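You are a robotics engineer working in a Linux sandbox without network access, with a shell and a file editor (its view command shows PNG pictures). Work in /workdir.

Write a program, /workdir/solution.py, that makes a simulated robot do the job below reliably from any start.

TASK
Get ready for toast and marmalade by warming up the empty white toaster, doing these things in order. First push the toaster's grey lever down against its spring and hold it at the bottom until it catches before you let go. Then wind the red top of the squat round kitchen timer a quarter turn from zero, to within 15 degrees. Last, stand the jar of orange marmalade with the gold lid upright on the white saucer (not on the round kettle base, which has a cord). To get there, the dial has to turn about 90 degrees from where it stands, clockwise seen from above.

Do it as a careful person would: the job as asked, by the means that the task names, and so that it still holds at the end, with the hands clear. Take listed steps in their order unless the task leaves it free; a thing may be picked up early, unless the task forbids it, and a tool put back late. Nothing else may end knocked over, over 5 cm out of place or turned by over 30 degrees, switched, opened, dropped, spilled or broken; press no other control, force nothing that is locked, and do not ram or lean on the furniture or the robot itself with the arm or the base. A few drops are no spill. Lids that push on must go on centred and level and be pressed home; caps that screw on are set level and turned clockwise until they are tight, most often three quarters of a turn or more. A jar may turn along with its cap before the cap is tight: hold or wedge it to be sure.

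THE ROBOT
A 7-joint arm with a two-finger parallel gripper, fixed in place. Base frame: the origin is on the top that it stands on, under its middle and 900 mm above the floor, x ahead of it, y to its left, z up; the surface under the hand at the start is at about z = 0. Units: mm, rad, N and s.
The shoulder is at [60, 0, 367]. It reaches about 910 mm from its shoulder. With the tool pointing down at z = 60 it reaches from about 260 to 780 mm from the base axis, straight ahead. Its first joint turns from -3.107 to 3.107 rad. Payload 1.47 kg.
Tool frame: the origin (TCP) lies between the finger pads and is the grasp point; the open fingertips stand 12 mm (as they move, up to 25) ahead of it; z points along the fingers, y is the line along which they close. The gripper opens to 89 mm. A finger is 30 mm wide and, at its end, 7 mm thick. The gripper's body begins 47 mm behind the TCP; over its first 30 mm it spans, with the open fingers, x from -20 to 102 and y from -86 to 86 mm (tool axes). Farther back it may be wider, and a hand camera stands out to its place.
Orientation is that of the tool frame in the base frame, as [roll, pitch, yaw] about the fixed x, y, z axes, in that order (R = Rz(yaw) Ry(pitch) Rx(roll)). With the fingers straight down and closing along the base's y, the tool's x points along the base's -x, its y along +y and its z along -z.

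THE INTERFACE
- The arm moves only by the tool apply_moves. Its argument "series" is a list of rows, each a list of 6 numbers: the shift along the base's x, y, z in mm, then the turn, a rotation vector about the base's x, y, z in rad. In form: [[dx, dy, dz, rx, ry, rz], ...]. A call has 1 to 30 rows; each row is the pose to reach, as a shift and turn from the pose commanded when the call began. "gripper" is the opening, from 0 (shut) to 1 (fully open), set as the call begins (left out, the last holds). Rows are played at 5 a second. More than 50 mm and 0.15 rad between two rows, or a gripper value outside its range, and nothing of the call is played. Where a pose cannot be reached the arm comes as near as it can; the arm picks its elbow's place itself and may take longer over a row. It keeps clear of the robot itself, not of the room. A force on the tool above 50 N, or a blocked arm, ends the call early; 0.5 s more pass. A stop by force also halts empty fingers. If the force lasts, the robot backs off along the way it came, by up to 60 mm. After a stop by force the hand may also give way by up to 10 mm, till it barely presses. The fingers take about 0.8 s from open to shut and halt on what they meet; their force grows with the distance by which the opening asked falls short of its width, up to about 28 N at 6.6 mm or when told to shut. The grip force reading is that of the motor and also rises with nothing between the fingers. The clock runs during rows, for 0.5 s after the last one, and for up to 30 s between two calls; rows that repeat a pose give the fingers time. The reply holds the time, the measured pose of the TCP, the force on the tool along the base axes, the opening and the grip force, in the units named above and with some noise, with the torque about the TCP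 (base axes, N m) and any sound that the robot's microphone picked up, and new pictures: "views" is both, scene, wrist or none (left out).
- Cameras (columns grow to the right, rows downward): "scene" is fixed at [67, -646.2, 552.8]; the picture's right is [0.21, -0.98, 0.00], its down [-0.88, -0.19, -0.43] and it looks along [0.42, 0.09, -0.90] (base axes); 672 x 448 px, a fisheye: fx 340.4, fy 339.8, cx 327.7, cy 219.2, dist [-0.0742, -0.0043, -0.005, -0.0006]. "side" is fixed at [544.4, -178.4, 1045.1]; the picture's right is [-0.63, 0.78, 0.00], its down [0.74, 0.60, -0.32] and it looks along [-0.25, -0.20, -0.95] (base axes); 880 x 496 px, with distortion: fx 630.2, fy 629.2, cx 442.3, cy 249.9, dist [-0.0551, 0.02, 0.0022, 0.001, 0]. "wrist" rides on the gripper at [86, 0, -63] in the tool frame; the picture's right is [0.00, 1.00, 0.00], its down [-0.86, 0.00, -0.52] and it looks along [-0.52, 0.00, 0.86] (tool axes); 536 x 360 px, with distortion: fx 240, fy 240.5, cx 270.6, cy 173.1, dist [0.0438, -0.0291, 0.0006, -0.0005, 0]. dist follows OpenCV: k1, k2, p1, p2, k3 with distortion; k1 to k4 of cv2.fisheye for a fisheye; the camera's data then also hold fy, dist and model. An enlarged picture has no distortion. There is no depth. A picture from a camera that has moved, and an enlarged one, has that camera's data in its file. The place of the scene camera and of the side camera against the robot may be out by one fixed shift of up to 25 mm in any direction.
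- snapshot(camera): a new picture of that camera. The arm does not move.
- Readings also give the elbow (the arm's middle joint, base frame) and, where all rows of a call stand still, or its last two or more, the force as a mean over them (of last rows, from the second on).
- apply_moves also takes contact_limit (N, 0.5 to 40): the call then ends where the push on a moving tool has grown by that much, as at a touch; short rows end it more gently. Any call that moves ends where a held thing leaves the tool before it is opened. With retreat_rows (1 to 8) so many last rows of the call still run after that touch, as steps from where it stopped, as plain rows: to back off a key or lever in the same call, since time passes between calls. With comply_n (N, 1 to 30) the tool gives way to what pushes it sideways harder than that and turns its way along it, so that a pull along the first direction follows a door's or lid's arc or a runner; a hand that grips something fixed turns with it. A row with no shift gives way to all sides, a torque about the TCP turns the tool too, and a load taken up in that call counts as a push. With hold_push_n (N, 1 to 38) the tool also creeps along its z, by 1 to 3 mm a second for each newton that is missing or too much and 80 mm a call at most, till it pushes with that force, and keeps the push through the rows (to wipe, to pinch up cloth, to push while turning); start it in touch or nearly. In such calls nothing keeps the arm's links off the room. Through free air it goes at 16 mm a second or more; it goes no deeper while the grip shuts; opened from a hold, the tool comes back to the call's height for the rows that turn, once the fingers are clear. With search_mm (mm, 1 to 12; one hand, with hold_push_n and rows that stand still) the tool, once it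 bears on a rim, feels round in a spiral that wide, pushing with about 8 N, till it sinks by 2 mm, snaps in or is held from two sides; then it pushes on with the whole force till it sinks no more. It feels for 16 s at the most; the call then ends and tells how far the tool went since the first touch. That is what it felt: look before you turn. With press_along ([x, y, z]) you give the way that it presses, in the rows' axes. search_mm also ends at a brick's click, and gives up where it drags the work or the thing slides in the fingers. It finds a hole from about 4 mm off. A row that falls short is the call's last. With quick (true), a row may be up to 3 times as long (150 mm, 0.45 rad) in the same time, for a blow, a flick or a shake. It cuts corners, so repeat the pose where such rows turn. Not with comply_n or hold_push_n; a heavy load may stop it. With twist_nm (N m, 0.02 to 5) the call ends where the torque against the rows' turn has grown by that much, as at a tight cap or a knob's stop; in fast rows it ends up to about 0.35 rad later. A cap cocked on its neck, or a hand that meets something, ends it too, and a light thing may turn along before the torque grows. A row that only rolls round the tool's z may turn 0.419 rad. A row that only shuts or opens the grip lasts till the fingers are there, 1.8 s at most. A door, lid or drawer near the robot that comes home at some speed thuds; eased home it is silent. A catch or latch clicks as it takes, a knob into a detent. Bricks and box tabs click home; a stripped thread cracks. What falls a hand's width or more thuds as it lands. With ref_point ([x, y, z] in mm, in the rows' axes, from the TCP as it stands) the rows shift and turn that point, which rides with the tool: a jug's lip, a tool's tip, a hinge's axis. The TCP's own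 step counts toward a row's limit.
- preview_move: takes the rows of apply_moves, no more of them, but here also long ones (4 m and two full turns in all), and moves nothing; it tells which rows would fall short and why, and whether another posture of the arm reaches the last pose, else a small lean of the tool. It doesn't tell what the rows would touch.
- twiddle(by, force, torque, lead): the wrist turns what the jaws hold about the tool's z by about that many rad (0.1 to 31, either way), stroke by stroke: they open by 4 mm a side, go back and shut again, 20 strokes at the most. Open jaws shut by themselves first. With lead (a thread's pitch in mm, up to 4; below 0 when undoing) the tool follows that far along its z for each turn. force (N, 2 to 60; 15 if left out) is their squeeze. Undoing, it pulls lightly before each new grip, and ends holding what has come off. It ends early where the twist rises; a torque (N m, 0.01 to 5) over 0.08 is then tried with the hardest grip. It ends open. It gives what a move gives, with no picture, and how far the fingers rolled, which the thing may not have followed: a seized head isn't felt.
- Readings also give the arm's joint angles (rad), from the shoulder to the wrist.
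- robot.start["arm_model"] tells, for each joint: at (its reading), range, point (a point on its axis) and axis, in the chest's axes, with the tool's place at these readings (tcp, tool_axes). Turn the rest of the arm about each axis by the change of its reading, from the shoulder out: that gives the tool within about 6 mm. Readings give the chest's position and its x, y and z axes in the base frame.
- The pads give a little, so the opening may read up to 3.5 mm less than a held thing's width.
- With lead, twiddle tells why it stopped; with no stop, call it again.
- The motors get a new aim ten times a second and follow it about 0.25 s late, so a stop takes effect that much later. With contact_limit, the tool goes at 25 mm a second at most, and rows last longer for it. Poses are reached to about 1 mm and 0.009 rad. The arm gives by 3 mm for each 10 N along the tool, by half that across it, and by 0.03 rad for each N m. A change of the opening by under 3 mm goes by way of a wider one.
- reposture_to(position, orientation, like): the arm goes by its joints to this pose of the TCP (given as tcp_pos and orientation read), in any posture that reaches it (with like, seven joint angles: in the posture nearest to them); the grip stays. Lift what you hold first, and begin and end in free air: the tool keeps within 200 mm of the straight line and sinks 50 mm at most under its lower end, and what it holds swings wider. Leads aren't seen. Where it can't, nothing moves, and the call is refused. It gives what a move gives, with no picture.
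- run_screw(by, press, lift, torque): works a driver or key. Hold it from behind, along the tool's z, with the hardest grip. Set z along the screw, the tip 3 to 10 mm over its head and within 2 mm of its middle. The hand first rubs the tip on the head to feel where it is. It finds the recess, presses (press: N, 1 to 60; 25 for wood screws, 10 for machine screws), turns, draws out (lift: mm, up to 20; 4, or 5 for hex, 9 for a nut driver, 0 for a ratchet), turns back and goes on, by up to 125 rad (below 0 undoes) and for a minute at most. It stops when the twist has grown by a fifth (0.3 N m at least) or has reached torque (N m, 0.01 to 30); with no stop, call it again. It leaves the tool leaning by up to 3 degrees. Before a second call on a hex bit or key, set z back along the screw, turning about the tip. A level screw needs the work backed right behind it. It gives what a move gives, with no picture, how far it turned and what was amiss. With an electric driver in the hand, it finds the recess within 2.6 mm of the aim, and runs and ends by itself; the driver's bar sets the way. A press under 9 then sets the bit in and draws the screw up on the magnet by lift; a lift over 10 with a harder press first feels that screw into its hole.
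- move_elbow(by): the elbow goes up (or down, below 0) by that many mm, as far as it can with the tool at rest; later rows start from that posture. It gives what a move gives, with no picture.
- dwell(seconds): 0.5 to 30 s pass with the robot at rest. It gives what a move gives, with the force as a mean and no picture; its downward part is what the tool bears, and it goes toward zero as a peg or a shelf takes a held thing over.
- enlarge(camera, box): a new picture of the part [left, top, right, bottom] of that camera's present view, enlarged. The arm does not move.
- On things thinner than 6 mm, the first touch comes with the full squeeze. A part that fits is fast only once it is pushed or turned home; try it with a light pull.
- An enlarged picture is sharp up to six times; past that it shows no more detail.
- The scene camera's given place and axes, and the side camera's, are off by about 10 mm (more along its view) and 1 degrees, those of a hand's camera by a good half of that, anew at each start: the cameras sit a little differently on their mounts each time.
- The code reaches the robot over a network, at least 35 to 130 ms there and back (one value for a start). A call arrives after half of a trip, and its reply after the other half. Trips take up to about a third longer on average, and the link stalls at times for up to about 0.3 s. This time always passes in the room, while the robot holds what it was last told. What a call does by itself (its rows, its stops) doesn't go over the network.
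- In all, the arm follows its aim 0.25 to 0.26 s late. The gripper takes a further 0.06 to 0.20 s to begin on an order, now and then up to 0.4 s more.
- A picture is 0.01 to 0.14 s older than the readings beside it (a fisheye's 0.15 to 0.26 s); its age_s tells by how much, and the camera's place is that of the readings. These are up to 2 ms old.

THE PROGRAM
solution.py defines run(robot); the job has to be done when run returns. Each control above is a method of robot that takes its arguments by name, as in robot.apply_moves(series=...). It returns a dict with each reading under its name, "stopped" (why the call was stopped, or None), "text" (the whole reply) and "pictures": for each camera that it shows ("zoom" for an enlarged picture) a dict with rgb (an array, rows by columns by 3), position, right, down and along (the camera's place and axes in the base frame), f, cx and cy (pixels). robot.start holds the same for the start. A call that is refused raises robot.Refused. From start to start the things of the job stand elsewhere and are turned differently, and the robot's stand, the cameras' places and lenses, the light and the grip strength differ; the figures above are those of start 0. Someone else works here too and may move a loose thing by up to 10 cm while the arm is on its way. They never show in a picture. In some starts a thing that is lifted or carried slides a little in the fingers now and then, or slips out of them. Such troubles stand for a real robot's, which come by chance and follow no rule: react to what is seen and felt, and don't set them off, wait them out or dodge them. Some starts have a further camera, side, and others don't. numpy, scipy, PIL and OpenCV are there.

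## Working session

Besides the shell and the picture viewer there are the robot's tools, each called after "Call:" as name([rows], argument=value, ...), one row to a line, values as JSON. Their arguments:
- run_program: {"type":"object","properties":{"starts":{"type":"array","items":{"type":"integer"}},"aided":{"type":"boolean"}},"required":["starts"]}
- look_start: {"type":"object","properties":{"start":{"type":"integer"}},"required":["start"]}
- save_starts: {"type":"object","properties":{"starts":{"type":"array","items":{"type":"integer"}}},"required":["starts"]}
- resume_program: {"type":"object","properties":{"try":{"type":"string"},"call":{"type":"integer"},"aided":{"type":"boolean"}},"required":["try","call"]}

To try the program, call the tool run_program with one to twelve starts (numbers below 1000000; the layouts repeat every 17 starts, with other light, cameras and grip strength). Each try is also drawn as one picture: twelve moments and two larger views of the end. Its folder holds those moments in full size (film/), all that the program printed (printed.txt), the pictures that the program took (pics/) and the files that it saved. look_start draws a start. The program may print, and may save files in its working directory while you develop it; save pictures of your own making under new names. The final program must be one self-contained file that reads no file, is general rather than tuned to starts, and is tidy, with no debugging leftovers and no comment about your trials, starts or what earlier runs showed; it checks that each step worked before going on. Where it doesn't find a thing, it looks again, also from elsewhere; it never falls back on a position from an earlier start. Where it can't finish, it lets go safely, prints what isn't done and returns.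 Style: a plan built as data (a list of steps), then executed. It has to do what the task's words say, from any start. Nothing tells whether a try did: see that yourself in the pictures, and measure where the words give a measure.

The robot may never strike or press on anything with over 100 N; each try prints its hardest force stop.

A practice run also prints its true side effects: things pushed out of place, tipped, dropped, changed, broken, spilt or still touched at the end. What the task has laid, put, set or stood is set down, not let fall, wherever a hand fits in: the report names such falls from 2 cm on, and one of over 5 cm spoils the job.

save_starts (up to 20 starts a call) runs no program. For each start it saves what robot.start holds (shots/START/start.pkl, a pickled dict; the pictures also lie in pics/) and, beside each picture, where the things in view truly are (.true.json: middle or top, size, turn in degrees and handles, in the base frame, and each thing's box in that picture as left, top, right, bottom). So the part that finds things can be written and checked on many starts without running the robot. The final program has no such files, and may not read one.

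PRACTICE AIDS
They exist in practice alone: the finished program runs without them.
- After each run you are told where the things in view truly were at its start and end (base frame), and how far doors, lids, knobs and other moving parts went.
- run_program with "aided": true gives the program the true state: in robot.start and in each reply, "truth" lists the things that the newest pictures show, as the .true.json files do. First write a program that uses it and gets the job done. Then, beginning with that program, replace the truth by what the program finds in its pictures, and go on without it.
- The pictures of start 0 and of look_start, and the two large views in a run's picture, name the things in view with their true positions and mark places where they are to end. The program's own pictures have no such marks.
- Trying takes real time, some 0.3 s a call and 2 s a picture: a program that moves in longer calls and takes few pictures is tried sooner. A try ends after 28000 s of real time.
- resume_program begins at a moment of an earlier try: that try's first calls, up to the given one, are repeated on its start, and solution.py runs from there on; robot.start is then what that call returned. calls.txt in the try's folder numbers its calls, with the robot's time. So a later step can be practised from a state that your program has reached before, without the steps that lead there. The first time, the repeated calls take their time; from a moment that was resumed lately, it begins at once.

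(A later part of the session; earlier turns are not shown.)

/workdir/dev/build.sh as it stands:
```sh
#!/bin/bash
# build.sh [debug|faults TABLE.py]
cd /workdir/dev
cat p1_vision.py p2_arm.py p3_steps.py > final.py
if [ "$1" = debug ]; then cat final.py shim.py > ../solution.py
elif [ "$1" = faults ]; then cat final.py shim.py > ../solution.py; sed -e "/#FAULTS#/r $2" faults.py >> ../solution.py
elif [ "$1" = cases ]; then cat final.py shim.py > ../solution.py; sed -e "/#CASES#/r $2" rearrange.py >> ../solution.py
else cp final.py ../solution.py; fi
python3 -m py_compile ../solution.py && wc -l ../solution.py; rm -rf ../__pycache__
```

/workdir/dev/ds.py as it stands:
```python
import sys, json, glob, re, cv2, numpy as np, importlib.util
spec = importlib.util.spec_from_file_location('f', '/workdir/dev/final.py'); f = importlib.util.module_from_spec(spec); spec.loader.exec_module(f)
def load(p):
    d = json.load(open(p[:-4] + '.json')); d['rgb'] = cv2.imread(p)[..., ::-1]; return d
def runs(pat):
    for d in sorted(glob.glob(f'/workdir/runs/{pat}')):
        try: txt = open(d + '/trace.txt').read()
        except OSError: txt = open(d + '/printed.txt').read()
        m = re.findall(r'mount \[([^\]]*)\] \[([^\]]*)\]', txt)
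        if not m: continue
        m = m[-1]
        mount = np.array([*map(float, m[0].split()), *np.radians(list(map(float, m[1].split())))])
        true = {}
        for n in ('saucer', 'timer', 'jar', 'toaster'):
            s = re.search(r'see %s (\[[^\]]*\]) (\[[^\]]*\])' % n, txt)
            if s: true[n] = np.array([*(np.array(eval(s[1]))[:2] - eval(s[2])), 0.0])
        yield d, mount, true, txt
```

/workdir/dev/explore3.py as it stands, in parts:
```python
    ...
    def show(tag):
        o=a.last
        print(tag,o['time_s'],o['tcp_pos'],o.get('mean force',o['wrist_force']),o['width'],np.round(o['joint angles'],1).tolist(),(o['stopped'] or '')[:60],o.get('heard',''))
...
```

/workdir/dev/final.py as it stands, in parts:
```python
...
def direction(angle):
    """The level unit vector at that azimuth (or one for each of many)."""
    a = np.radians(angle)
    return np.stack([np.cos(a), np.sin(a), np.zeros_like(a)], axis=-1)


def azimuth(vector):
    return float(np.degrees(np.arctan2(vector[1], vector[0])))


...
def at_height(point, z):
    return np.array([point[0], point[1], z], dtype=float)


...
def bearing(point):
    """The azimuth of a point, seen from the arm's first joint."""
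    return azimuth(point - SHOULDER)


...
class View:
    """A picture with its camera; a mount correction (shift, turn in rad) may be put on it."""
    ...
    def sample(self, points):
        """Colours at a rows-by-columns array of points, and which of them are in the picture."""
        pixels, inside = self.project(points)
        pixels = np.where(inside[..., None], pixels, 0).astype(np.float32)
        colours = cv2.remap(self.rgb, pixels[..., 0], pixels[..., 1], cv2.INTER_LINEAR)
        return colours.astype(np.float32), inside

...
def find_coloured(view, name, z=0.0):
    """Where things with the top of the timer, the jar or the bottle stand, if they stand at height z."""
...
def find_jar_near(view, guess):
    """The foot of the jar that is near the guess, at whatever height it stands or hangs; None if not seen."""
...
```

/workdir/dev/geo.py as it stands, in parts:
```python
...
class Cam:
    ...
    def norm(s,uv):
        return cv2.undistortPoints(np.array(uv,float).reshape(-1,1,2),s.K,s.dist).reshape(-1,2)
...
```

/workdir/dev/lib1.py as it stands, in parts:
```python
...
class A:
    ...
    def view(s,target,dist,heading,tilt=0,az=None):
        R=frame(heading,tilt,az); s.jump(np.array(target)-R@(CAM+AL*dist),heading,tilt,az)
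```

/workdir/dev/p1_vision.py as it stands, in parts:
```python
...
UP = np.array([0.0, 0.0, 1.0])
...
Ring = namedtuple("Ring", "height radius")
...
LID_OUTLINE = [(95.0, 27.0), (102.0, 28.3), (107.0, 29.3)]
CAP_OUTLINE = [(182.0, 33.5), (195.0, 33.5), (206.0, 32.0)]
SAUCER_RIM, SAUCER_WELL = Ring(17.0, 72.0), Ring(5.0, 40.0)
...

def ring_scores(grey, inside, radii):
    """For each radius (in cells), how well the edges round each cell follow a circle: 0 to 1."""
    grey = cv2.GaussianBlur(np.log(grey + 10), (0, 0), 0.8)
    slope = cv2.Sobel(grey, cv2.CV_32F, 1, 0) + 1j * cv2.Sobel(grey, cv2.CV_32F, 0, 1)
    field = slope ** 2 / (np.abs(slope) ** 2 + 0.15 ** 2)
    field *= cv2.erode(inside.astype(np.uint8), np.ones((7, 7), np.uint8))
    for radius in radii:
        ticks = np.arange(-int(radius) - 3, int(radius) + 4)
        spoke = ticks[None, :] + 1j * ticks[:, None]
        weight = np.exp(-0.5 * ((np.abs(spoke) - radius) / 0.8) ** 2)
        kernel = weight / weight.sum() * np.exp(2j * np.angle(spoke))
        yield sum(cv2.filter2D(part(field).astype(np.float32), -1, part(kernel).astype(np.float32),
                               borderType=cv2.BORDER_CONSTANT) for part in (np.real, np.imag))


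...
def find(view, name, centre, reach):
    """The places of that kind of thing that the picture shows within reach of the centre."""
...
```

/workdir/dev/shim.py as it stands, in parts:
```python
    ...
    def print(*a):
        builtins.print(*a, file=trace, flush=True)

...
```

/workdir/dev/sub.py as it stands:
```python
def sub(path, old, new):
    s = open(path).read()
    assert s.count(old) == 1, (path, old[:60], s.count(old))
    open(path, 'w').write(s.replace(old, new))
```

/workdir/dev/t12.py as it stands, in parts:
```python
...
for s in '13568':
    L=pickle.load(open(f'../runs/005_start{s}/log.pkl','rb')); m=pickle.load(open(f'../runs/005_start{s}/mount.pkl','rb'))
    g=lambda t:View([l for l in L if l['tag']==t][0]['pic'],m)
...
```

Call:
run_program(starts=[700014,0,12], aided=true)

```text
start 700014: the program ran to its end; ended at 164 s after 151 calls; force stops 0; side effects: none; picture: runs/019_start700014/film.png
truly, at the start (base frame, mm): toaster lever middle [702.0, -428.0, 120.0], slid to -0.0 (shut 0.0, open 58.0); dial middle [317.0, -501.0, 48.0], turned to 0.0 degrees (shut 0.0, open 355.0); orange marmalade jar middle [404.0, -580.0, 52.0], turned -142.0 degrees; saucer middle [538.0, -636.0, 10.0], turned -45.0 degrees; drink bottle cap middle [384.0, -61.0, 195.0], turned -93.0 degrees; mustard powder box middle [467.0, 153.0, 254.0], turned -73.0 degrees; pestle middle [418.0, 222.0, 271.0], turned -75.0 degrees; chilli jar lid middle [472.0, 23.0, 130.0], turned -53.0 degrees; cloves jar lid middle [507.0, -23.0, 130.0], turned -53.0 degrees; garlic jar lid middle [353.0, 89.0, 114.0], turned -47.0 degrees; thyme jar lid middle [542.0, -69.0, 130.0], turned -53.0 degrees; mortar middle [410.0, 252.0,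 243.0], turned -45.0 degrees; drink bottle middle [384.0, -61.0, 102.0], turned -93.0 degrees; paprika jar lid middle [453.0, 9.0, 78.0], turned -53.0 degrees; chilli jar middle [500.0, 44.0, 106.0], turned -53.0 degrees; cumin jar lid middle [488.0, -37.0, 78.0], turned -53.0 degrees
truly, at the end (base frame, mm): toaster lever middle [702.0, -428.0, 120.0], slid to -0.0 (shut 0.0, open 58.0); dial middle [317.0, -501.0, 48.0], turned to 0.0 degrees (shut 0.0, open 355.0); orange marmalade jar middle [533.0, -620.0, 59.0], turned -164.0 degrees; saucer middle [538.0, -635.0, 10.0], turned -45.0 degrees; lid middle [535.0, -625.0, 107.0], turned -164.0 degrees; toaster cancel button middle [626.0, -481.0, 52.0], slid to -0.0 (shut 0.0, open 4.0); browning dial middle [607.0, -422.0, 52.0], turned to 0.0 degrees (shut 0.0, open 270.0); kettle base middle [504.0, -394.0, 12.0], turned -83.0 degrees; kitchen timer middle [317.0, -501.0, 18.0], turned -126.0 degrees; toaster middle [742.0, -417.0, 89.0], turned -75.0 degrees; toaster cord middle [851.0, -326.0, 161.0]; kettle cord middle [688.0, -202.0, 96.0]
truly, parts that move: toaster lever slides from 0 (shut) to 58 (open) mm: -0 at the start, -0 to -0 on the way, -0 at the end; dial turns from 0 (shut) to 355 (open) degrees: 0 at the start, 0 to 0 on the way, 0 at the end; browning dial turns from 0 (shut) to 270 (open) degrees: 0 at the start, 0 to 0 on the way, 0 at the end; toaster cancel button slides from 0 (shut) to 4 (open) mm: -0 at the start, -0 to -0 on the way, -0 at the end
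0 -172 [-1.  0. 47.] [-1.  0. 95.] 0
9 -91 [-7. -7. 47.] [-7. -7. 95.] 0
13 81 [12.  5. 47.] [11.  5. 95.] 0
17 -109 [-11.  -2.  47.] [-11.  -2.  95.] 0
21 -168 [-11.  10.  49.] [-8.  8. 96.] 5
26 3 [  9. -14.  49.] [  6. -10.  97.] 6
32 106 [ 8. 14. 49.] [ 6.  9. 97.] 6
0 -93 [ 1.  3. 47.] [ 1.  3. 95.] 0
15 -88 [-7. -8. 47.] [-7. -8. 95.] 0
24 152 [-4. 16. 49.] [-4. 10. 97.] 7

start 0: the program ran to its end; ended at 161 s after 151 calls; force stops 0; side effects: none; picture: runs/019_start0/film.png
truly, at the start (base frame, mm): toaster lever middle [666.0, -393.0, 120.0], slid to -0.0 (shut 0.0, open 58.0); dial middle [279.0, -235.0, 48.0], turned to 0.0 degrees (shut 0.0, open 355.0); orange marmalade jar middle [283.0, -456.0, 52.0], turned -156.0 degrees; saucer middle [561.0, -588.0, 10.0], turned 45.0 degrees; lid middle [283.0, -455.0, 100.0], turned -156.0 degrees; drink bottle cap middle [349.0, -26.0, 195.0], turned -93.0 degrees; kitchen timer middle [279.0, -235.0, 17.0], turned 43.0 degrees
truly, at the end (base frame, mm): toaster lever middle [656.0, -365.0, 120.0], slid to -0.0 (shut 0.0, open 58.0); dial middle [279.0, -235.0, 48.0], turned to 0.0 degrees (shut 0.0, open 355.0); orange marmalade jar middle [564.0, -564.0, 58.0], turned -127.0 degrees; saucer middle [565.0, -578.0, 10.0], turned 48.0 degrees; lid middle [564.0, -568.0, 106.0], turned -127.0 degrees; browning dial middle [565.0, -341.0, 52.0], turned to 0.0 degrees (shut 0.0, open 270.0); toaster middle [699.0, -362.0, 89.0], turned -86.0 degrees; kettle base middle [469.0, -359.0, 12.0], turned -83.0 degrees; toaster cord middle [814.0, -293.0, 163.0]; kettle cord middle [653.0, -167.0, 96.0]; kitchen timer middle [279.0, -235.0, 17.0], turned 43.0 degrees
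truly, parts that move: toaster lever slides from 0 (shut) to 58 (open) mm: -0 at the start, -0 to -0 on the way, -0 at the end; dial turns from 0 (shut) to 355 (open) degrees: 0 at the start, 0 to 0 on the way, 0 at the end; browning dial turns from 0 (shut) to 270 (open) degrees: 0 at the start, 0 to 0 on the way, 0 at the end; toaster cancel button slides from 0 (shut) to 4 (open) mm: -0 at the start, -0 to -0 on the way, -0 at the end
0 49 [-1. -3. 47.] [-1. -3. 95.] 0
9 -83 [-3. -9. 47.] [-3. -9. 95.] 0
13 -165 [-9.  6. 47.] [-9.  6. 95.] 0
17 -174 [-9.  9. 47.] [-8.  9. 95.] 1
21 113 [ 6. 14. 49.] [ 5. 10. 97.] 5
26 149 [-1. 21. 50.] [ 0. 12. 98.] 11
32 38 [15. -1. 48.] [11. -1. 96.] 5
0 83 [ 4. -4. 47.] [ 4. -4. 95.] 0
15 16 [11. -8. 48.] [ 8. -7. 96.] 4
24 157 [-2. 15. 49.] [-2. 11. 96.] 5

start 12: the program ran to its end; ended at 167 s after 151 calls; force stops 0; side effects: none; picture: runs/019_start12/film.png
truly, at the start (base frame, mm): toaster lever middle [737.0, -463.0, 120.0], slid to -0.0 (shut 0.0, open 58.0); dial middle [275.0, -433.0, 48.0], turned to 0.0 degrees (shut 0.0, open 355.0); orange marmalade jar middle [388.0, -581.0, 52.0], turned 35.0 degrees; saucer middle [573.0, -672.0, 10.0], turned -45.0 degrees; lid middle [389.0, -580.0, 100.0], turned 35.0 degrees; kitchen timer middle [275.0, -433.0, 17.0], turned -62.0 degrees; drink bottle cap middle [419.0, -97.0, 195.0], turned -93.0 degrees
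truly, at the end (base frame, mm): toaster lever middle [737.0, -463.0, 120.0], slid to -0.0 (shut 0.0, open 58.0); dial middle [275.0, -433.0, 48.0], turned to 0.0 degrees (shut 0.0, open 355.0); orange marmalade jar middle [574.0, -654.0, 59.0], turned 42.0 degrees; saucer middle [571.0, -670.0, 10.0], turned -44.0 degrees; lid middle [574.0, -659.0, 107.0], turned 42.0 degrees; toaster cancel button middle [661.0, -517.0, 52.0], slid to -0.0 (shut 0.0, open 4.0); browning dial middle [643.0, -458.0, 52.0], turned to 0.0 degrees (shut 0.0, open 270.0); kettle base middle [540.0, -429.0, 12.0], turned -83.0 degrees; toaster middle [778.0, -452.0, 89.0], turned -75.0 degrees; kitchen timer middle [275.0, -433.0, 17.0], turned -62.0 degrees; toaster cord middle [886.0, -361.0, 161.0]; kettle cord middle [724.0, -237.0, 96.0]
truly, parts that move: toaster lever slides from 0 (shut) to 58 (open) mm: -0 at the start, -0 to -0 on the way, -0 at the end; dial turns from 0 (shut) to 355 (open) degrees: 0 at the start, 0 to 0 on the way, 0 at the end; browning dial turns from 0 (shut) to 270 (open) degrees: 0 at the start, 0 to 0 on the way, 0 at the end; toaster cancel button slides from 0 (shut) to 4 (open) mm: -0 at the start, -0 to -0 on the way, -0 at the end
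0 -90 [-1.  1. 47.] [-1.  1. 95.] 0
9 161 [-3.  7. 47.] [-3.  7. 95.] 0
13 -112 [-12.  -3.  47.] [-11.  -3.  95.] 0
17 -115 [-11.  -3.  47.] [-11.  -3.  95.] 0
21 -54 [ -1. -16.  49.] [  0. -11.  97.] 6
26 -97 [-15. -12.  50.] [-9. -7. 97.] 11
32 61 [16. -2. 49.] [11. -1. 97.] 6
0 -139 [ 2. -3. 47.] [ 2. -3. 95.] 0
15 143 [ 1. 12. 47.] [ 1. 12. 95.] 1
24 129 [ 3. 17. 49.] [ 2. 11. 97.] 7
```

```bash
cd /workdir/dev && cat > t32.py <<'EOF'
from ds import *
import pickle
rows = []
for d in sorted(glob.glob('../runs/019_*')):
    L = pickle.load(open(d + '/log.pkl', 'rb'))
    ims = []
    for i in (0, 4, 5, 9):
        e = L[i]; im = cv2.resize(e['zoom']['rgb'][..., ::-1], (480, 320)); cv2.putText(im, str(e['T']['orange marmalade jar']['tilt']), (5, 25), 0, 1, (0, 255, 255), 2); ims.append(im)
    rows.append(np.hstack(ims)); print(L[0]['zoom']['rgb'].shape)
cv2.imwrite('m.png', np.vstack(rows))
EOF
python3 t32.py
```

```text
(357, 536, 3)
(357, 536, 3)
(357, 536, 3)
```

View /workdir/dev/m.png

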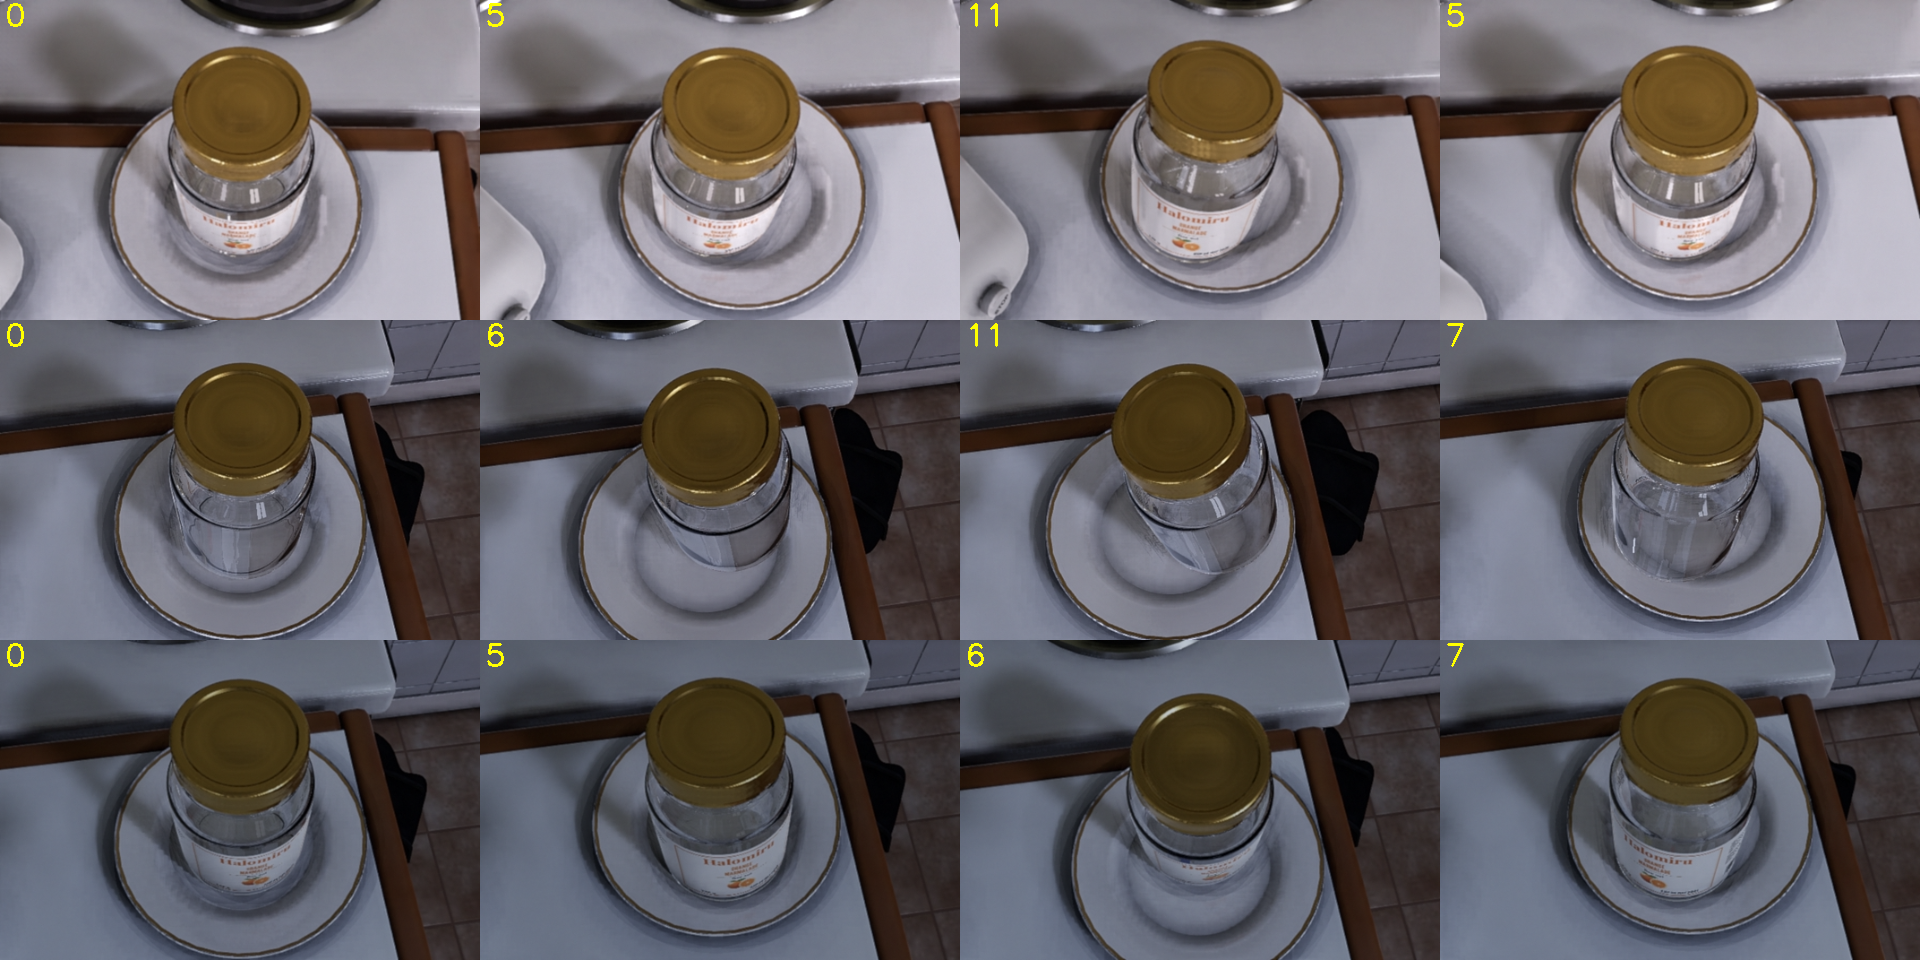

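```bash
cd /workdir/dev && cat > t33.py <<'EOF'
from ds import *
import pickle
from scipy.optimize import least_squares
def zv(e):
    v = f.View.__new__(f.View); v.__dict__.update(e['zoom']); return v
def data():
    for d in sorted(glob.glob('../runs/019_*')):
        for e in pickle.load(open(d + '/log.pkl', 'rb')): yield e
if __name__ == '__main__':
    ims = []
    for e in list(data())[::2]:
        v = zv(e); T = e['T']; lid = np.array(T['lid']['centre'])
        foot = f.find_jar_near(v, f.at_height(lid, 5))
        print(np.round(foot - lid + [0, 0, 100], 1), T['lid']['tilt'])
        foot = f.find_coloured(v, 'jar', 5.0)[0]
        spokes = f.direction(np.arange(0, 360, 2.)); steps = np.arange(16, 32, .125)
        g = v.sample(foot + 107 * f.UP + steps[None, :, None] * spokes[:, None, :])[0]
        ims.append((g / g.mean() * 70).clip(0, 255).astype(np.uint8)[..., ::-1])
    cv2.imwrite('m.png', cv2.resize(np.vstack([np.hstack(ims[i:i + 5]) for i in (0, 5, 10)]), None, fx=2, fy=1.5))
EOF
python3 t33.py
```

```text
[-1.4  1.4 -2. ] 0
[-1.2  0.7 -2.7] 0
[-2.4  3.1 -1.2] 5
[-1.2  1.3 -1.5] 5
[-0.7  0.5 -2.5] 4
[-2.3  2.4  0.7] 0
[-5.1  5.9  4.9] 0
[-2.2  1.8  2.3] 6
[ 0.   0.4 -1.9] 6
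[-1.7  1.6 -0.5] 1
[-1.7  2.2  1.5] 0
[-0.9  1.7  1.2] 0
[-2.5  2.6  1.8] 5
[-0.9  4.   1.3] 6
[-1.   1.   0.1] 0
```

View /workdir/dev/m.png

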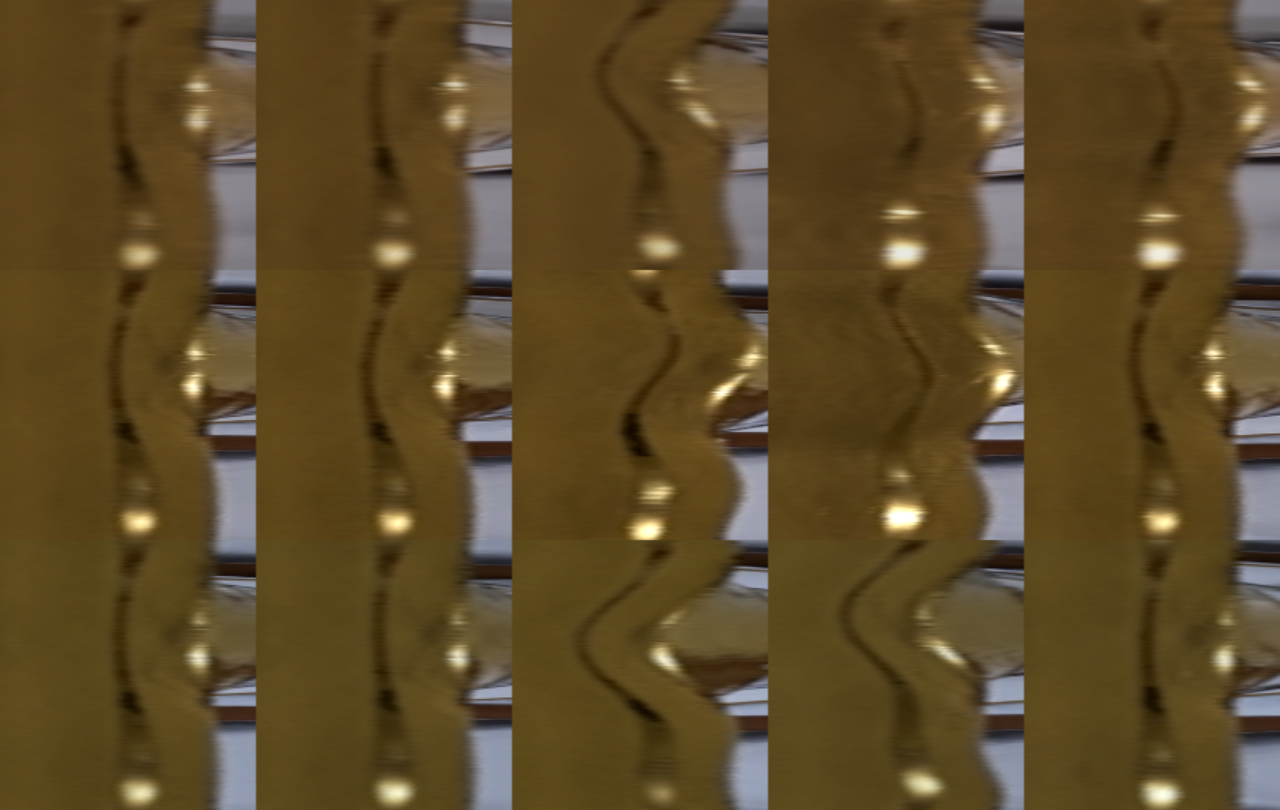

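```bash
cd /workdir/dev && cat > t34.py <<'EOF'
from t33 import *
from scipy.ndimage import median_filter
def lean(view, foot, z=107., R=23.9):
    top = foot + z * f.UP
    steps = np.arange(R - 6, R + 3.6, .2)
    points = top + steps[None, :, None] * f.direction(np.arange(0., 360., 4.))[:, None, :]
    grey = np.log(view.sample(points)[0][..., 0] + 10)
    mark = cv2.GaussianBlur(np.abs(grey - np.median(grey, axis=1, keepdims=True)), (0, 0), 1.5, sigmaY=0.5)
    rays = points[np.arange(len(points)), mark.argmax(axis=1)] - view.origin
    def misses(p):
        centre, normal = top + p[:3], np.array([p[3], p[4], 1.0])
        hits = view.origin + rays * ((centre - view.origin) @ normal / (rays @ normal))[:, None]
        return np.linalg.norm(hits - centre, axis=1) - R
    p = np.zeros(5)
    for s in (1.0, 0.25):
        p = least_squares(lambda p: np.append(misses(p), 0.1 * p[2]), p, loss='cauchy', f_scale=s, x_scale=[1, 1, 1, .05, .05]).x
    return top + p[:3], p[3:], np.mean(np.abs(misses(p)) < .6)
if __name__ == '__main__':
  E = []
  for e in data():
    v = zv(e); T = e['T']; lid = np.array(T['lid']['centre']); jar = np.array(T['orange marmalade jar']['centre'])
    foot = f.find_coloured(v, 'jar', 5.0)[0]
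    c, n, share = lean(v, foot)
    d = (lid - jar)[:2]; t = T['lid']['tilt'] * d / max(np.linalg.norm(d), 1e-9)
    B = f.direction(np.array([f.bearing(lid), f.bearing(lid) + 90]))[:, :2]
    est = B @ np.degrees(n); E.append(est - B @ t)
    print(T['lid']['tilt'], np.round(B @ t, 1), np.round(est, 1), np.round(c - lid, 1), round(share, 2))
  print(np.mean(E, 0), np.std(E, 0))
EOF
python3 t34.py
```

```text
0 [0. 0.] [-0.6 -0.1] [-2.2  1.9  7. ] 0.89
0 [0. 0.] [-0.  -0.2] [-2.   1.9  7.5] 0.92
0 [0. 0.] [-0.4 -0. ] [-2.4  2.1  7.2] 0.9
1 [0.6 0.8] [-9.  -0.7] [-4.7  4.2  9. ] 0.66
5 [ 2.8 -4.1] [-6.7 -4. ] [-5.5  6.3 10.3] 0.67
11 [ 9.  -6.3] [ 3.6 -5.9] [-6.2  6.1 12.8] 0.58
5 [-3.3 -3.7] [-1.4 -1.9] [-3.   3.   9.8] 0.63
0 [0. 0.] [-0.2 -0.1] [-1.6  1.5  6.5] 0.74
4 [-3.5 -2. ] [-3.1 -1.2] [-2.9  2.5  7.7] 0.87
5 [ 3.7 -3.3] [-3.4 -2.9] [-6.4  6.4 12.5] 0.64
0 [0. 0.] [ 0.2 -0.3] [-1.4  1.4  6.9] 0.88
0 [0. 0.] [0.3 0.2] [-0.5  1.2  7.1] 0.96
0 [0. 0.] [ 0.5 -0.5] [-1.5  1.6  6.6] 0.8
0 [0. 0.] [ 0.2 -0.6] [-1.1  1.2  6. ] 0.81
6 [-4.   4.5] [-3.8  4.8] [-1.1  1.6  7.7] 0.93
11 [-0.7 11. ] [-10.3   8.9] [-3.8  5.9  9.9] 0.62
6 [-4.5 -3.9] [-4.2 -2.2] [-1.2  1.7  6.5] 0.81
0 [0. 0.] [ 0.3 -0.4] [-0.9  1.6  6.4] 0.82
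1 [0. 0.] [ 0.5 -0.9] [-1.3  1.   6.6] 0.81
7 [ 4.7 -5.1] [-1.2 -5.7] [-4.1  5.7 10.5] 0.67
0 [0. 0.] [ 0.3 -0.4] [-1.1  1.6  8.3] 0.96
0 [0. 0.] [ 0.5 -0.6] [-0.8  1.9  8.3] 0.93
0 [0. 0.] [ 0.  -0.6] [-0.6  1.4  8.5] 0.91
0 [0. 0.] [ 0.5 -0.6] [-0.9  1.3  8.2] 0.93
5 [4.7 1.7] [-2.7 -0.6] [-4.1  4.9 12.3] 0.66
6 [-6. -0.] [-6.2  1.3] [-1.6  3.   9.3] 0.79
6 [ 3.  -5.2] [ 3.4 -5.1] [-0.5  1.2  7.9] 0.82
0 [0. 0.] [ 0. -0.] [-0.8  1.3  8.2] 0.89
0 [0. 0.] [ 0.5 -0.6] [-1.1  1.3  8.3] 0.93
7 [ 5.6 -4.2] [ 1.2 -8.5] [-4.9  5.8 13.9] 0.59
[-1.78567641 -0.3111596 ] [3.54706647 1.15307919]
```

```bash
cd /workdir/dev && cat > t35.py <<'EOF'
from t33 import *
def lean(view, foot, z=107., R=23.9, bands=((-8, 2), (-4, 3), (-2.5, 2.5))):
    spokes = f.direction(np.arange(0., 360., 4.))
    top = foot + z * f.UP
    p = np.zeros(5)
    for lo, hi in bands:
        sloped = spokes - (spokes[:, :2] @ p[3:])[:, None] * f.UP
        points = top + p[:3] + (R + np.arange(lo, hi, .2))[None, :, None] * sloped[:, None, :]
        grey = np.log(view.sample(points)[0][..., 0] + 10)
        mark = cv2.GaussianBlur(np.abs(grey - np.median(grey, axis=1, keepdims=True)), (0, 0), 1.5, sigmaY=0.5)
        rays = points[np.arange(len(points)), mark.argmax(axis=1)] - view.origin
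        def misses(p):
            centre, normal = top + p[:3], np.array([p[3], p[4], 1.0])
            hits = view.origin + rays * ((centre - view.origin) @ normal / (rays @ normal))[:, None]
            return np.linalg.norm(hits - centre, axis=1) - R
        p = least_squares(lambda p: np.append(misses(p), 0.1 * p[2]), p, loss='cauchy', f_scale=0.4, x_scale=[1, 1, 1, .05, .05]).x
    return top + p[:3], p[3:], np.mean(np.abs(misses(p)) < .6)
if __name__ == '__main__':
  E = []
  for e in data():
    v = zv(e); T = e['T']; lid = np.array(T['lid']['centre']); jar = np.array(T['orange marmalade jar']['centre'])
    foot = f.find_coloured(v, 'jar', 5.0)[0]
    c, n, share = lean(v, foot)
    d = (lid - jar)[:2]; t = T['lid']['tilt'] * d / max(np.linalg.norm(d), 1e-9)
    B = f.direction(np.array([f.bearing(lid), f.bearing(lid) + 90]))[:, :2]
    est = B @ np.degrees(n); E.append(est - B @ t)
    print(T['lid']['tilt'], np.round(B @ t, 1), np.round(est, 1), np.round(c - lid, 1), round(share, 2), np.round(B @ (foot - lid)[:2], 1))
  print(np.mean(E, 0), np.std(E, 0))
EOF
python3 t35.py
```

```text
0 [0. 0.] [-0.4 -0.2] [-2.3  2.   7.1] 0.87 [-3.6 -0.4]
0 [0. 0.] [ 0.1 -0.2] [-2.   2.   7.7] 0.92 [-3.1 -0.3]
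0 [0. 0.] [-0.3 -0.3] [-2.5  2.1  7.4] 0.88 [-3.6 -0.4]
1 [0.6 0.8] [0.6 0.3] [-2.   1.3  7.4] 0.88 [-3.1 -0.7]
5 [ 2.8 -4.1] [ 2.2 -4.8] [-2.5  1.7  6.6] 0.94 [-3.3  0.1]
11 [ 9.  -6.3] [12.2 -2.8] [-8.1 11.8 23.4] 0.68 [-2.4 -0.3]
5 [-3.3 -3.7] [-2.8 -2.7] [-2.8  2.3  8.2] 0.59 [-2. -0.]
0 [0. 0.] [ 0.1 -0.1] [-1.7  1.5  6.7] 0.89 [-3.4 -0.2]
4 [-3.5 -2. ] [-3.2 -1.4] [-2.7  2.3  7.5] 0.82 [-2.  -0.3]
5 [ 3.7 -3.3] [ 3.8 -3.8] [-2.5  1.2  7.3] 0.92 [-4.  -0.2]
0 [0. 0.] [ 0.2 -0.3] [-1.4  1.4  6.9] 0.92 [-2.7 -0.4]
0 [0. 0.] [0.1 0. ] [-0.5  1.2  7. ] 0.94 [-1.5  0.3]
0 [0. 0.] [ 0.5 -0.2] [-1.5  1.6  6.7] 0.91 [-3.3 -0.4]
0 [0. 0.] [ 0.3 -0.3] [-1.1  1.3  6.1] 0.9 [-3.2 -0.4]
6 [-4.   4.5] [-3.6  4.9] [-1.1  1.7  7.9] 0.91 [ 0.5 -0.7]
11 [-0.7 11. ] [-9.6 10.1] [-4.3  6.6 11.2] 0.57 [-3.2 -0.2]
6 [-4.5 -3.9] [-4.1 -2.5] [-1.3  1.7  6.6] 0.77 [-0.3  0.3]
0 [0. 0.] [ 0.4 -0.4] [-0.9  1.7  6.5] 0.91 [-3.1  0.2]
1 [0. 0.] [ 0.6 -0.5] [-1.3  1.   6.6] 0.91 [-2.8 -0.3]
7 [ 4.7 -5.1] [  4.4 -12. ] [-8.8  9.5 18.9] 0.67 [-2.9  0.8]
0 [0. 0.] [ 0.4 -0.4] [-1.   1.6  8.3] 0.91 [-1.5  0.1]
0 [0. 0.] [ 0.5 -0.6] [-0.8  1.8  8.1] 0.93 [-1.7  0.4]
0 [0. 0.] [ 0.2 -0.7] [-0.6  1.4  8.5] 0.94 [-0.9  0.4]
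0 [0. 0.] [ 0.5 -0.5] [-0.9  1.3  8.2] 0.91 [-1.2  0. ]
5 [4.7 1.7] [ 1.7 -5.1] [-5.8  5.2 15.1] 0.66 [-1.4 -0.4]
6 [-6. -0.] [-5.4  1. ] [-1.7  2.9  9.5] 0.73 [1.1 0.4]
6 [ 3.  -5.2] [ 3.5 -5.1] [-0.4  1.1  7.8] 0.97 [-1.4  0.9]
0 [0. 0.] [ 0.2 -0.4] [-0.9  1.3  8.3] 0.89 [-0.8  0.2]
0 [0. 0.] [ 0.2 -0.2] [-1.1  1.2  8.2] 0.9 [-1.3 -0.2]
7 [ 5.6 -4.2] [  5.9 -11.2] [-8.7  9.5 21.5] 0.66 [-1.6  0.7]
[-0.11039959 -0.67747435] [1.84680418 2.21626845]
```

```bash
cd /workdir/dev && cat > t36.py <<'EOF'
from t33 import *
def lean(view, foot, mode, bands, z=107., R=23.9):
    spokes = f.direction(np.arange(0., 360., 4.))
    top = foot + z * f.UP
    p = np.zeros(4)
    for lo, hi in bands:
        sloped = spokes - (spokes[:, :2] @ p[2:])[:, None] * f.UP
        points = top + f.at_height(p, 0) + (R + np.arange(lo, hi, .2))[None, :, None] * sloped[:, None, :]
        grey = cv2.GaussianBlur(np.log(view.sample(points)[0][..., 0] + 10), (0, 0), 1.0)
        k = np.ones((1, 15), np.uint8)
        dark, bright = (cv2.morphologyEx(grey, op, k) for op in (cv2.MORPH_BLACKHAT, cv2.MORPH_TOPHAT))
        far = (spokes @ (top - view.origin) > 0)[:, None]
        mark = [dark, np.maximum(dark, bright * far), np.where(far, np.abs(grey - np.median(grey, axis=1, keepdims=True)), dark)][mode]
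        rays = points[np.arange(len(points)), mark.argmax(axis=1)] - view.origin
        def misses(p):
            centre, normal = top + f.at_height(p, 0), np.array([p[2], p[3], 1.0])
            hits = view.origin + rays * ((centre - view.origin) @ normal / (rays @ normal))[:, None]
            return np.linalg.norm(hits - centre, axis=1) - R
        p = least_squares(misses, p, loss='cauchy', f_scale=0.4, x_scale=[1, 1, .05, .05]).x
    return top + f.at_height(p, 0), p[2:], np.mean(np.abs(misses(p)) < .6)
D = [(e, zv(e)) for e in data()]; D = [(e, v, f.find_coloured(v, 'jar', 5.0)[0]) for e, v in D]
for mode in range(3):
 for bands in (((-8, 3),), ((-8, 3), (-3, 3))):
  E = []; S = []
  for e, v, foot in D:
    T = e['T']; lid = np.array(T['lid']['centre']); jar = np.array(T['orange marmalade jar']['centre'])
    c, n, share = lean(v, foot, mode, bands)
    d = (lid - jar)[:2]; t = T['lid']['tilt'] * d / max(np.linalg.norm(d), 1e-9)
    B = f.direction(np.array([f.bearing(lid), f.bearing(lid) + 90]))[:, :2]
    est = B @ np.degrees(n); E.append(est - B @ t); S.append(share)
  print(mode, bands, np.round(np.mean(E, 0), 1), np.round(np.std(E, 0), 1), np.round(np.sort(np.linalg.norm(E, axis=1))[-5:], 1), round(min(S), 2))
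EOF
python3 t36.py
```

```text
0 ((-8, 3),) [-1.8 -0.8] [3.4 0.8] [ 5.6  6.1  6.8 10.7 11.3] 0.51
0 ((-8, 3), (-3, 3)) [0.5 0.4] [2.5 0.8] [3.1 3.8 4.8 5.3 8.8] 0.56
1 ((-8, 3),) [-0.4 -0.4] [1.  0.8] [1.7 1.8 2.1 2.2 4.9] 0.57
1 ((-8, 3), (-3, 3)) [-0.5 -0.4] [0.9 0.5] [1.6 1.7 1.8 2.1 3.5] 0.71
2 ((-8, 3),) [-0.2 -0.6] [1.  0.9] [1.7 1.7 1.9 2.1 4.8] 0.53
2 ((-8, 3), (-3, 3)) [-0.5 -0.3] [0.9 0.6] [1.6 1.7 1.8 2.  3.3] 0.68
```

```bash
cd /workdir/dev && python3 - <<'EOF'
from sub import sub
P='p1_vision.py'
sub(P, '''CAP_OUTLINE =''', '''LID_GROOVE = Ring(107.0, 23.9)
CAP_OUTLINE =''')
sub(P, '''def ring_scores(''', '''def lid_lean(view, foot):
    """Which way and by how much the jar leans, from the oval of the groove on its lid: a level vector as
    long as that angle. The groove shows dark, or as a glint on the far side. None if it doesn't show."""
    top, spokes = foot + LID_GROOVE.height * UP, direction(np.arange(0.0, 360.0, 4.0))
    points = top + (LID_GROOVE.radius + np.arange(-8.0, 3.0, 0.2))[None, :, None] * spokes[:, None, :]
    red = cv2.GaussianBlur(np.log(view.sample(points)[0][..., 0] + 10), (0, 0), 1.0)
    dark, glint = (cv2.morphologyEx(red, way, np.ones((1, 15), np.uint8))
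                   for way in (cv2.MORPH_BLACKHAT, cv2.MORPH_TOPHAT))
    groove = np.maximum(dark, glint * (spokes @ (top - view.origin) > 0)[:, None])
    rays = points[np.arange(len(spokes)), groove.argmax(axis=1)] - view.origin

    def misses(guess):
        middle, normal = top + at_height(guess[:2], 0.0) - view.origin, at_height(np.radians(guess[2:]), 1.0)
        hits = rays * (middle @ normal / (rays @ normal))[:, None]
        return np.linalg.norm(hits - middle, axis=1) - LID_GROOVE.radius

    fit = least_squares(misses, np.zeros(4), loss="cauchy", f_scale=0.4)
    return at_height(fit.x[2:], 0.0) if np.mean(np.abs(fit.fun) < 0.6) > 0.45 else None


def ring_scores(''')
EOF
./build.sh; cat > t37.py <<'EOF'
from t33 import *
for e in data():
    v = f.View(e['view'], e['mount']); z = zv(e); T = e['T']; lid = np.array(T['lid']['centre']); jar = np.array(T['orange marmalade jar']['centre']); sa = np.array(T['saucer']['centre'])
    s = f.find(v, 'saucer', sa, 135)
    a = f.find_jar_near(v, f.at_height(lid, 0)); b = f.find_coloured(v, 'jar', 5.0)
    d = (lid - jar)[:2]; t = T['lid']['tilt'] * d / max(np.linalg.norm(d), 1e-9)
    l = f.lid_lean(z, b[0]); l2 = f.lid_lean(v, b[0])
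    r = lambda x: None if x is None else np.round(x[:2], 1)
    print(T['lid']['tilt'], 'saucer', r(s[0] - sa) if s else None, 'free', np.round(a - lid + [0, 0, 100], 1), 'fixed', r(b[0] - lid), r(t), r(l), r(l2))
EOF
python3 t37.py
```

```text
1119 ../solution.py
0 saucer [-1.1  1.6] free [-1.3  1.8 -2.4] fixed [-2.6  3.2] [0. 0.] [-0.3  0.7] [-0.2  0.5]
0 saucer [-0.7  1.4] free [-0.  -0.1 -4.5] fixed [-1.9  1.9] [0. 0.] [-0.5 -0. ] [-6.1  2.5]
0 saucer [-0.6  0.9] free [-0.  -0.2 -4.5] fixed [-2.1  2.3] [0. 0.] [-0.4  0.5] [-5.1  2. ]
1 saucer [-0.6  1.1] free [ 0.9 -1.5 -5.6] fixed [-2.   1.8] [1. 0.] [ 0.5 -0.1] [-0.   0.4]
5 saucer [-3.4  4.1] free [ 1.4 -1.5 -8.7] fixed [-1.8  2.8] [-1.2 -4.9] [-2.   0.8] [-0.5  0.3]
11 saucer [-3.1  3.9] free [  2.3  -2.4 -11.1] fixed [-1.1  0.9] [  1.2 -10.9] [  0.1 -10.1] [-2.4 -4.1]
5 saucer [-1.1  2.1] free [-0.6  1.  -3.1] fixed [-1.3  1.7] [-5.  0.] [-5.2  1.7] [-10.4   8. ]
0 saucer [-1.4  1.1] free [-0.6  0.9 -3.1] fixed [-2.1  2.4] [0. 0.] [0.2 0.3] [-3.4  1. ]
4 saucer [-1.   1.1] free [-1.   1.1 -1.8] fixed [-1.4  1.5] [-3.8  1.3] [-4.   2.2] [-6.8  5.8]
5 saucer [-1.   1.8] free [-0.4 -0.  -4.7] fixed [-2.   2.1] [ 0. -5.] [-0.8 -5.1] [1.1 0. ]
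0 saucer [-0.7  1.6] free [-2.8  3.4  1.4] fixed [-2.1  2.4] [0. 0.] [-0.2 -0.5] [ 0.2 -0.7]
0 saucer [-0.4  0.8] free [ 0.1  1.1 -1.5] fixed [-0.5  1.7] [0. 0.] [ 0.3 -0.1] [0.6 0.3]
0 saucer [-2.3  3.4] free [-3.   3.3  2. ] fixed [-2.   2.1] [0. 0.] [ 0.  -0.7] [-0.2  0.5]
0 saucer [-2.2  3.8] free [-2.3  3.4  0.8] fixed [-1.9  3. ] [0. 0.] [-0. -1.] [-0.5 -0.2]
6 saucer [-0.6  0.9] free [-3.1  3.   3.8] fixed [-0.6 -0.4] [1.2 5.9] [-0.1  7. ] [0.4 7.1]
11 saucer [-0.3  0.8] free [-3.2  3.3  3.4] fixed [-0.9  1. ] [8.5 7. ] [6.8 8.3] [6.  7.8]
6 saucer [0.  0.3] free [-0.1  1.3 -0.1] fixed [0.5 0.3] [-5.9  1.2] [-5.7  2. ] [-6.5  3.1]
0 saucer [-0.3  0. ] free [-2.1  3.6  2.9] fixed [-0.8  1.8] [0. 0.] [ 0.1 -0.7] [-0.6  0.3]
1 saucer [-2.8  3.4] free [-2.   2.5  1. ] fixed [-1.5  1.9] [0. 0.] [-0.4 -1.2] [-3.3  0.7]
7 saucer [-2.3  3.1] free [ 0.   1.4 -2.6] fixed [-0.2  1.7] [-1.2 -6.9] [-1.  -7.3] None
0 saucer [-0.4  0.6] free [-2.1  3.   2.4] fixed [-0.9  1.5] [0. 0.] [-0.6  0.1] [-0.8  0.8]
0 saucer [-0.4  0.5] free [-1.5  3.2  1.9] fixed [-0.6  2.1] [0. 0.] [-0.7  0. ] [-0.5  1.2]
0 saucer [0.6 0.8] free [-1.4  2.5  2.2] fixed [-0.4  1.1] [-0.  0.] [-1. -0.] [-1.2  0.3]
0 saucer [0.3 1.1] free [-0.9  1.6  0.7] fixed [-0.5  1.2] [0. 0.] [-0.7 -0.3] [-3.   2.9]
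5 saucer [0.1 1.3] free [-1.   1.1 -0.4] fixed [-0.7  0.8] [ 4.2 -2.8] [2.2 1.7] [3.5 1.3]
6 saucer [0.3 0.5] free [-0.8  2.4  2.2] fixed [0.7 0.5] [-3.6  4.8] [-5.5  7.3] [-6.   7.5]
6 saucer None free [ 0.2  2.2 -1.2] fixed [0.5 1.7] [-2.2 -5.6] [-0.9 -0.4] [-1.  -0.3]
0 saucer [0.  1.4] free [ 0.3  0.6 -0.9] fixed [-0.   0.9] [0. 0.] [-0.7  0.1] [-1.5  1. ]
0 saucer None free [-0.6  0.8 -0.2] fixed [-0.7  0.9] [0. 0.] [-0.8 -0.2] [-1.2  0.6]
7 saucer [0.4 0.6] free [ 0.3  1.  -2.5] fixed [0.1 1.3] [ 0. -7.] [-0.7 -5.9] [ 1.5 -1.5]
```

```bash
cd /workdir/dev && cat > t38.py <<'EOF'
from t33 import *
def lean(view, foot, lo, hi, scales, step):
    top, spokes = foot + 107 * f.UP, f.direction(np.arange(0.0, 360.0, 4.0))
    points = top + (23.9 + np.arange(lo, hi, 0.2))[None, :, None] * spokes[:, None, :]
    red = cv2.GaussianBlur(np.log(view.sample(points)[0][..., 0] + 10), (0, 0), 1.0)
    dark, glint = (cv2.morphologyEx(red, way, np.ones((1, step), np.uint8)) for way in (cv2.MORPH_BLACKHAT, cv2.MORPH_TOPHAT))
    groove = np.maximum(dark, glint * (spokes @ (top - view.origin) > 0)[:, None])
    rays = points[np.arange(len(spokes)), groove.argmax(axis=1)] - view.origin
    def misses(guess):
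        middle, normal = top + f.at_height(guess[:2], 0.0) - view.origin, f.at_height(np.radians(guess[2:]), 1.0)
        hits = rays * (middle @ normal / (rays @ normal))[:, None]
        return np.linalg.norm(hits - middle, axis=1) - 23.9
    if scales == 'multi':
        a = f.direction(f.azimuth(top - view.origin))[:2]
        fit = min((least_squares(misses, [*(0.3 * k * a), *(k * a)], loss='cauchy', f_scale=0.4) for k in (-6, 0, 6, 12)), key=lambda r: r.cost)
    else:
        x = np.zeros(4)
        for s in scales: fit = least_squares(misses, x, loss="cauchy", f_scale=s); x = fit.x
    return fit.x[2:], np.mean(np.abs(fit.fun) < 0.6)
rng = np.random.default_rng(0)
D = [(e, zv(e)) for e in data()]; D = [(e, v, f.find_coloured(v, 'jar', 5.0)[0] + k * np.append(rng.normal(0, .7, 2), 0)) for e, v in D for k in (0, 1, 1)]
for lo, hi in ((-8, 3), (-8, 4.5), (-7, 4.5)):
 for step in (11, 15):
  for scales in ((0.4,), (3, .4), 'multi'):
    E = []; S = []; U = []; L = []
    for e, v, foot in D:
        T = e['T']; lid = np.array(T['lid']['centre']); jar = np.array(T['orange marmalade jar']['centre'])
        n, share = lean(v, foot, lo, hi, scales, step)
        d = (lid - jar)[:2]; t = T['lid']['tilt'] * d / max(np.linalg.norm(d), 1e-9)
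        E.append(np.linalg.norm(n - t)); S.append(share); (U if T['lid']['tilt'] < 2 else L).append(np.linalg.norm(n))
    print(lo, hi, step, scales, np.round(np.sort(E)[-6:], 1), 'upright max', np.round(np.sort(U)[-3:], 1), 'leaning min', np.round(np.sort(L)[:4], 1), np.round(np.sort(S)[:3], 2))
EOF
python3 t38.py
```

```text
-8 3 11 (0.4,) [3.  3.2 3.8 3.9 5.4 7.5] upright max [1.4 1.5 3. ] leaning min [1.9 2.5 2.6 3.3] [0.54 0.56 0.67]
-8 3 11 (3, 0.4) [3.  3.2 3.8 3.9 5.4 7.5] upright max [1.4 1.5 3. ] leaning min [1.9 2.5 2.6 3.3] [0.54 0.56 0.67]
-8 3 11 multi [3.  3.2 3.8 3.9 5.4 7.5] upright max [1.4 1.5 3. ] leaning min [1.9 2.5 2.6 3.3] [0.54 0.56 0.67]
-8 3 15 (0.4,) [2.2 2.5 2.7 4.9 5.1 6.7] upright max [1.2 1.4 1.4] leaning min [1.5 3.2 3.6 3.6] [0.5  0.54 0.57]
-8 3 15 (3, 0.4) [ 2.1  2.2  2.7  3.2  4.7 18. ] upright max [1.2 1.4 1.4] leaning min [3.2 3.6 3.6 4. ] [0.42 0.57 0.57]
-8 3 15 multi [2.1 2.2 2.5 2.7 3.2 5.1] upright max [1.2 1.4 1.4] leaning min [3.2 3.6 3.6 4. ] [0.54 0.57 0.58]
-8 4.5 11 (0.4,) [1.9 2.1 2.2 3.1 3.5 3.7] upright max [1.4 1.4 1.5] leaning min [3.7 3.8 3.9 4.5] [0.61 0.67 0.71]
-8 4.5 11 (3, 0.4) [ 3.7  9.1  9.5 12.2 14.7 15.3] upright max [ 1.5 14.7 15.3] leaning min [2.2 2.9 3.7 3.8] [0.36 0.54 0.58]
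-8 4.5 11 multi [1.9 2.1 2.2 3.1 3.5 3.7] upright max [1.4 1.4 1.5] leaning min [3.7 3.8 3.9 4.5] [0.61 0.67 0.71]
-8 4.5 15 (0.4,) [2.2 3.2 3.5 3.6 5.6 5.6] upright max [1.3 1.4 1.5] leaning min [3.6 3.7 3.8 4. ] [0.44 0.49 0.64]
-8 4.5 15 (3, 0.4) [ 3.5  3.6  9.1  9.4 14.6 15.2] upright max [ 1.5 14.6 15.2] leaning min [2.6 3.1 3.6 3.7] [0.56 0.58 0.59]
-8 4.5 15 multi [2.1 2.1 2.2 3.2 3.5 3.6] upright max [1.3 1.4 1.5] leaning min [3.6 3.7 3.8 4.5] [0.64 0.68 0.68]
-7 4.5 11 (0.4,) [1.9 2.1 2.2 3.1 3.5 3.7] upright max [1.4 1.4 1.5] leaning min [3.7 3.8 3.9 4.5] [0.61 0.67 0.71]
-7 4.5 11 (3, 0.4) [ 3.7  9.1  9.5 12.2 14.7 15.3] upright max [ 1.5 14.7 15.3] leaning min [2.2 2.9 3.7 3.8] [0.36 0.54 0.58]
-7 4.5 11 multi [1.9 2.1 2.2 3.1 3.5 3.7] upright max [1.4 1.4 1.5] leaning min [3.7 3.8 3.9 4.5] [0.61 0.67 0.71]
-7 4.5 15 (0.4,) [2.2 3.3 3.5 3.6 5.6 5.6] upright max [1.3 1.4 1.5] leaning min [3.6 3.7 3.8 4. ] [0.44 0.49 0.64]
-7 4.5 15 (3, 0.4) [ 3.5  3.6  9.1  9.4 14.6 15.2] upright max [ 1.5 14.6 15.2] leaning min [2.6 3.1 3.6 3.7] [0.56 0.58 0.59]
-7 4.5 15 multi [2.1 2.1 2.2 3.3 3.5 3.6] upright max [1.3 1.4 1.5] leaning min [3.6 3.7 3.8 4.5] [0.64 0.67 0.68]
```

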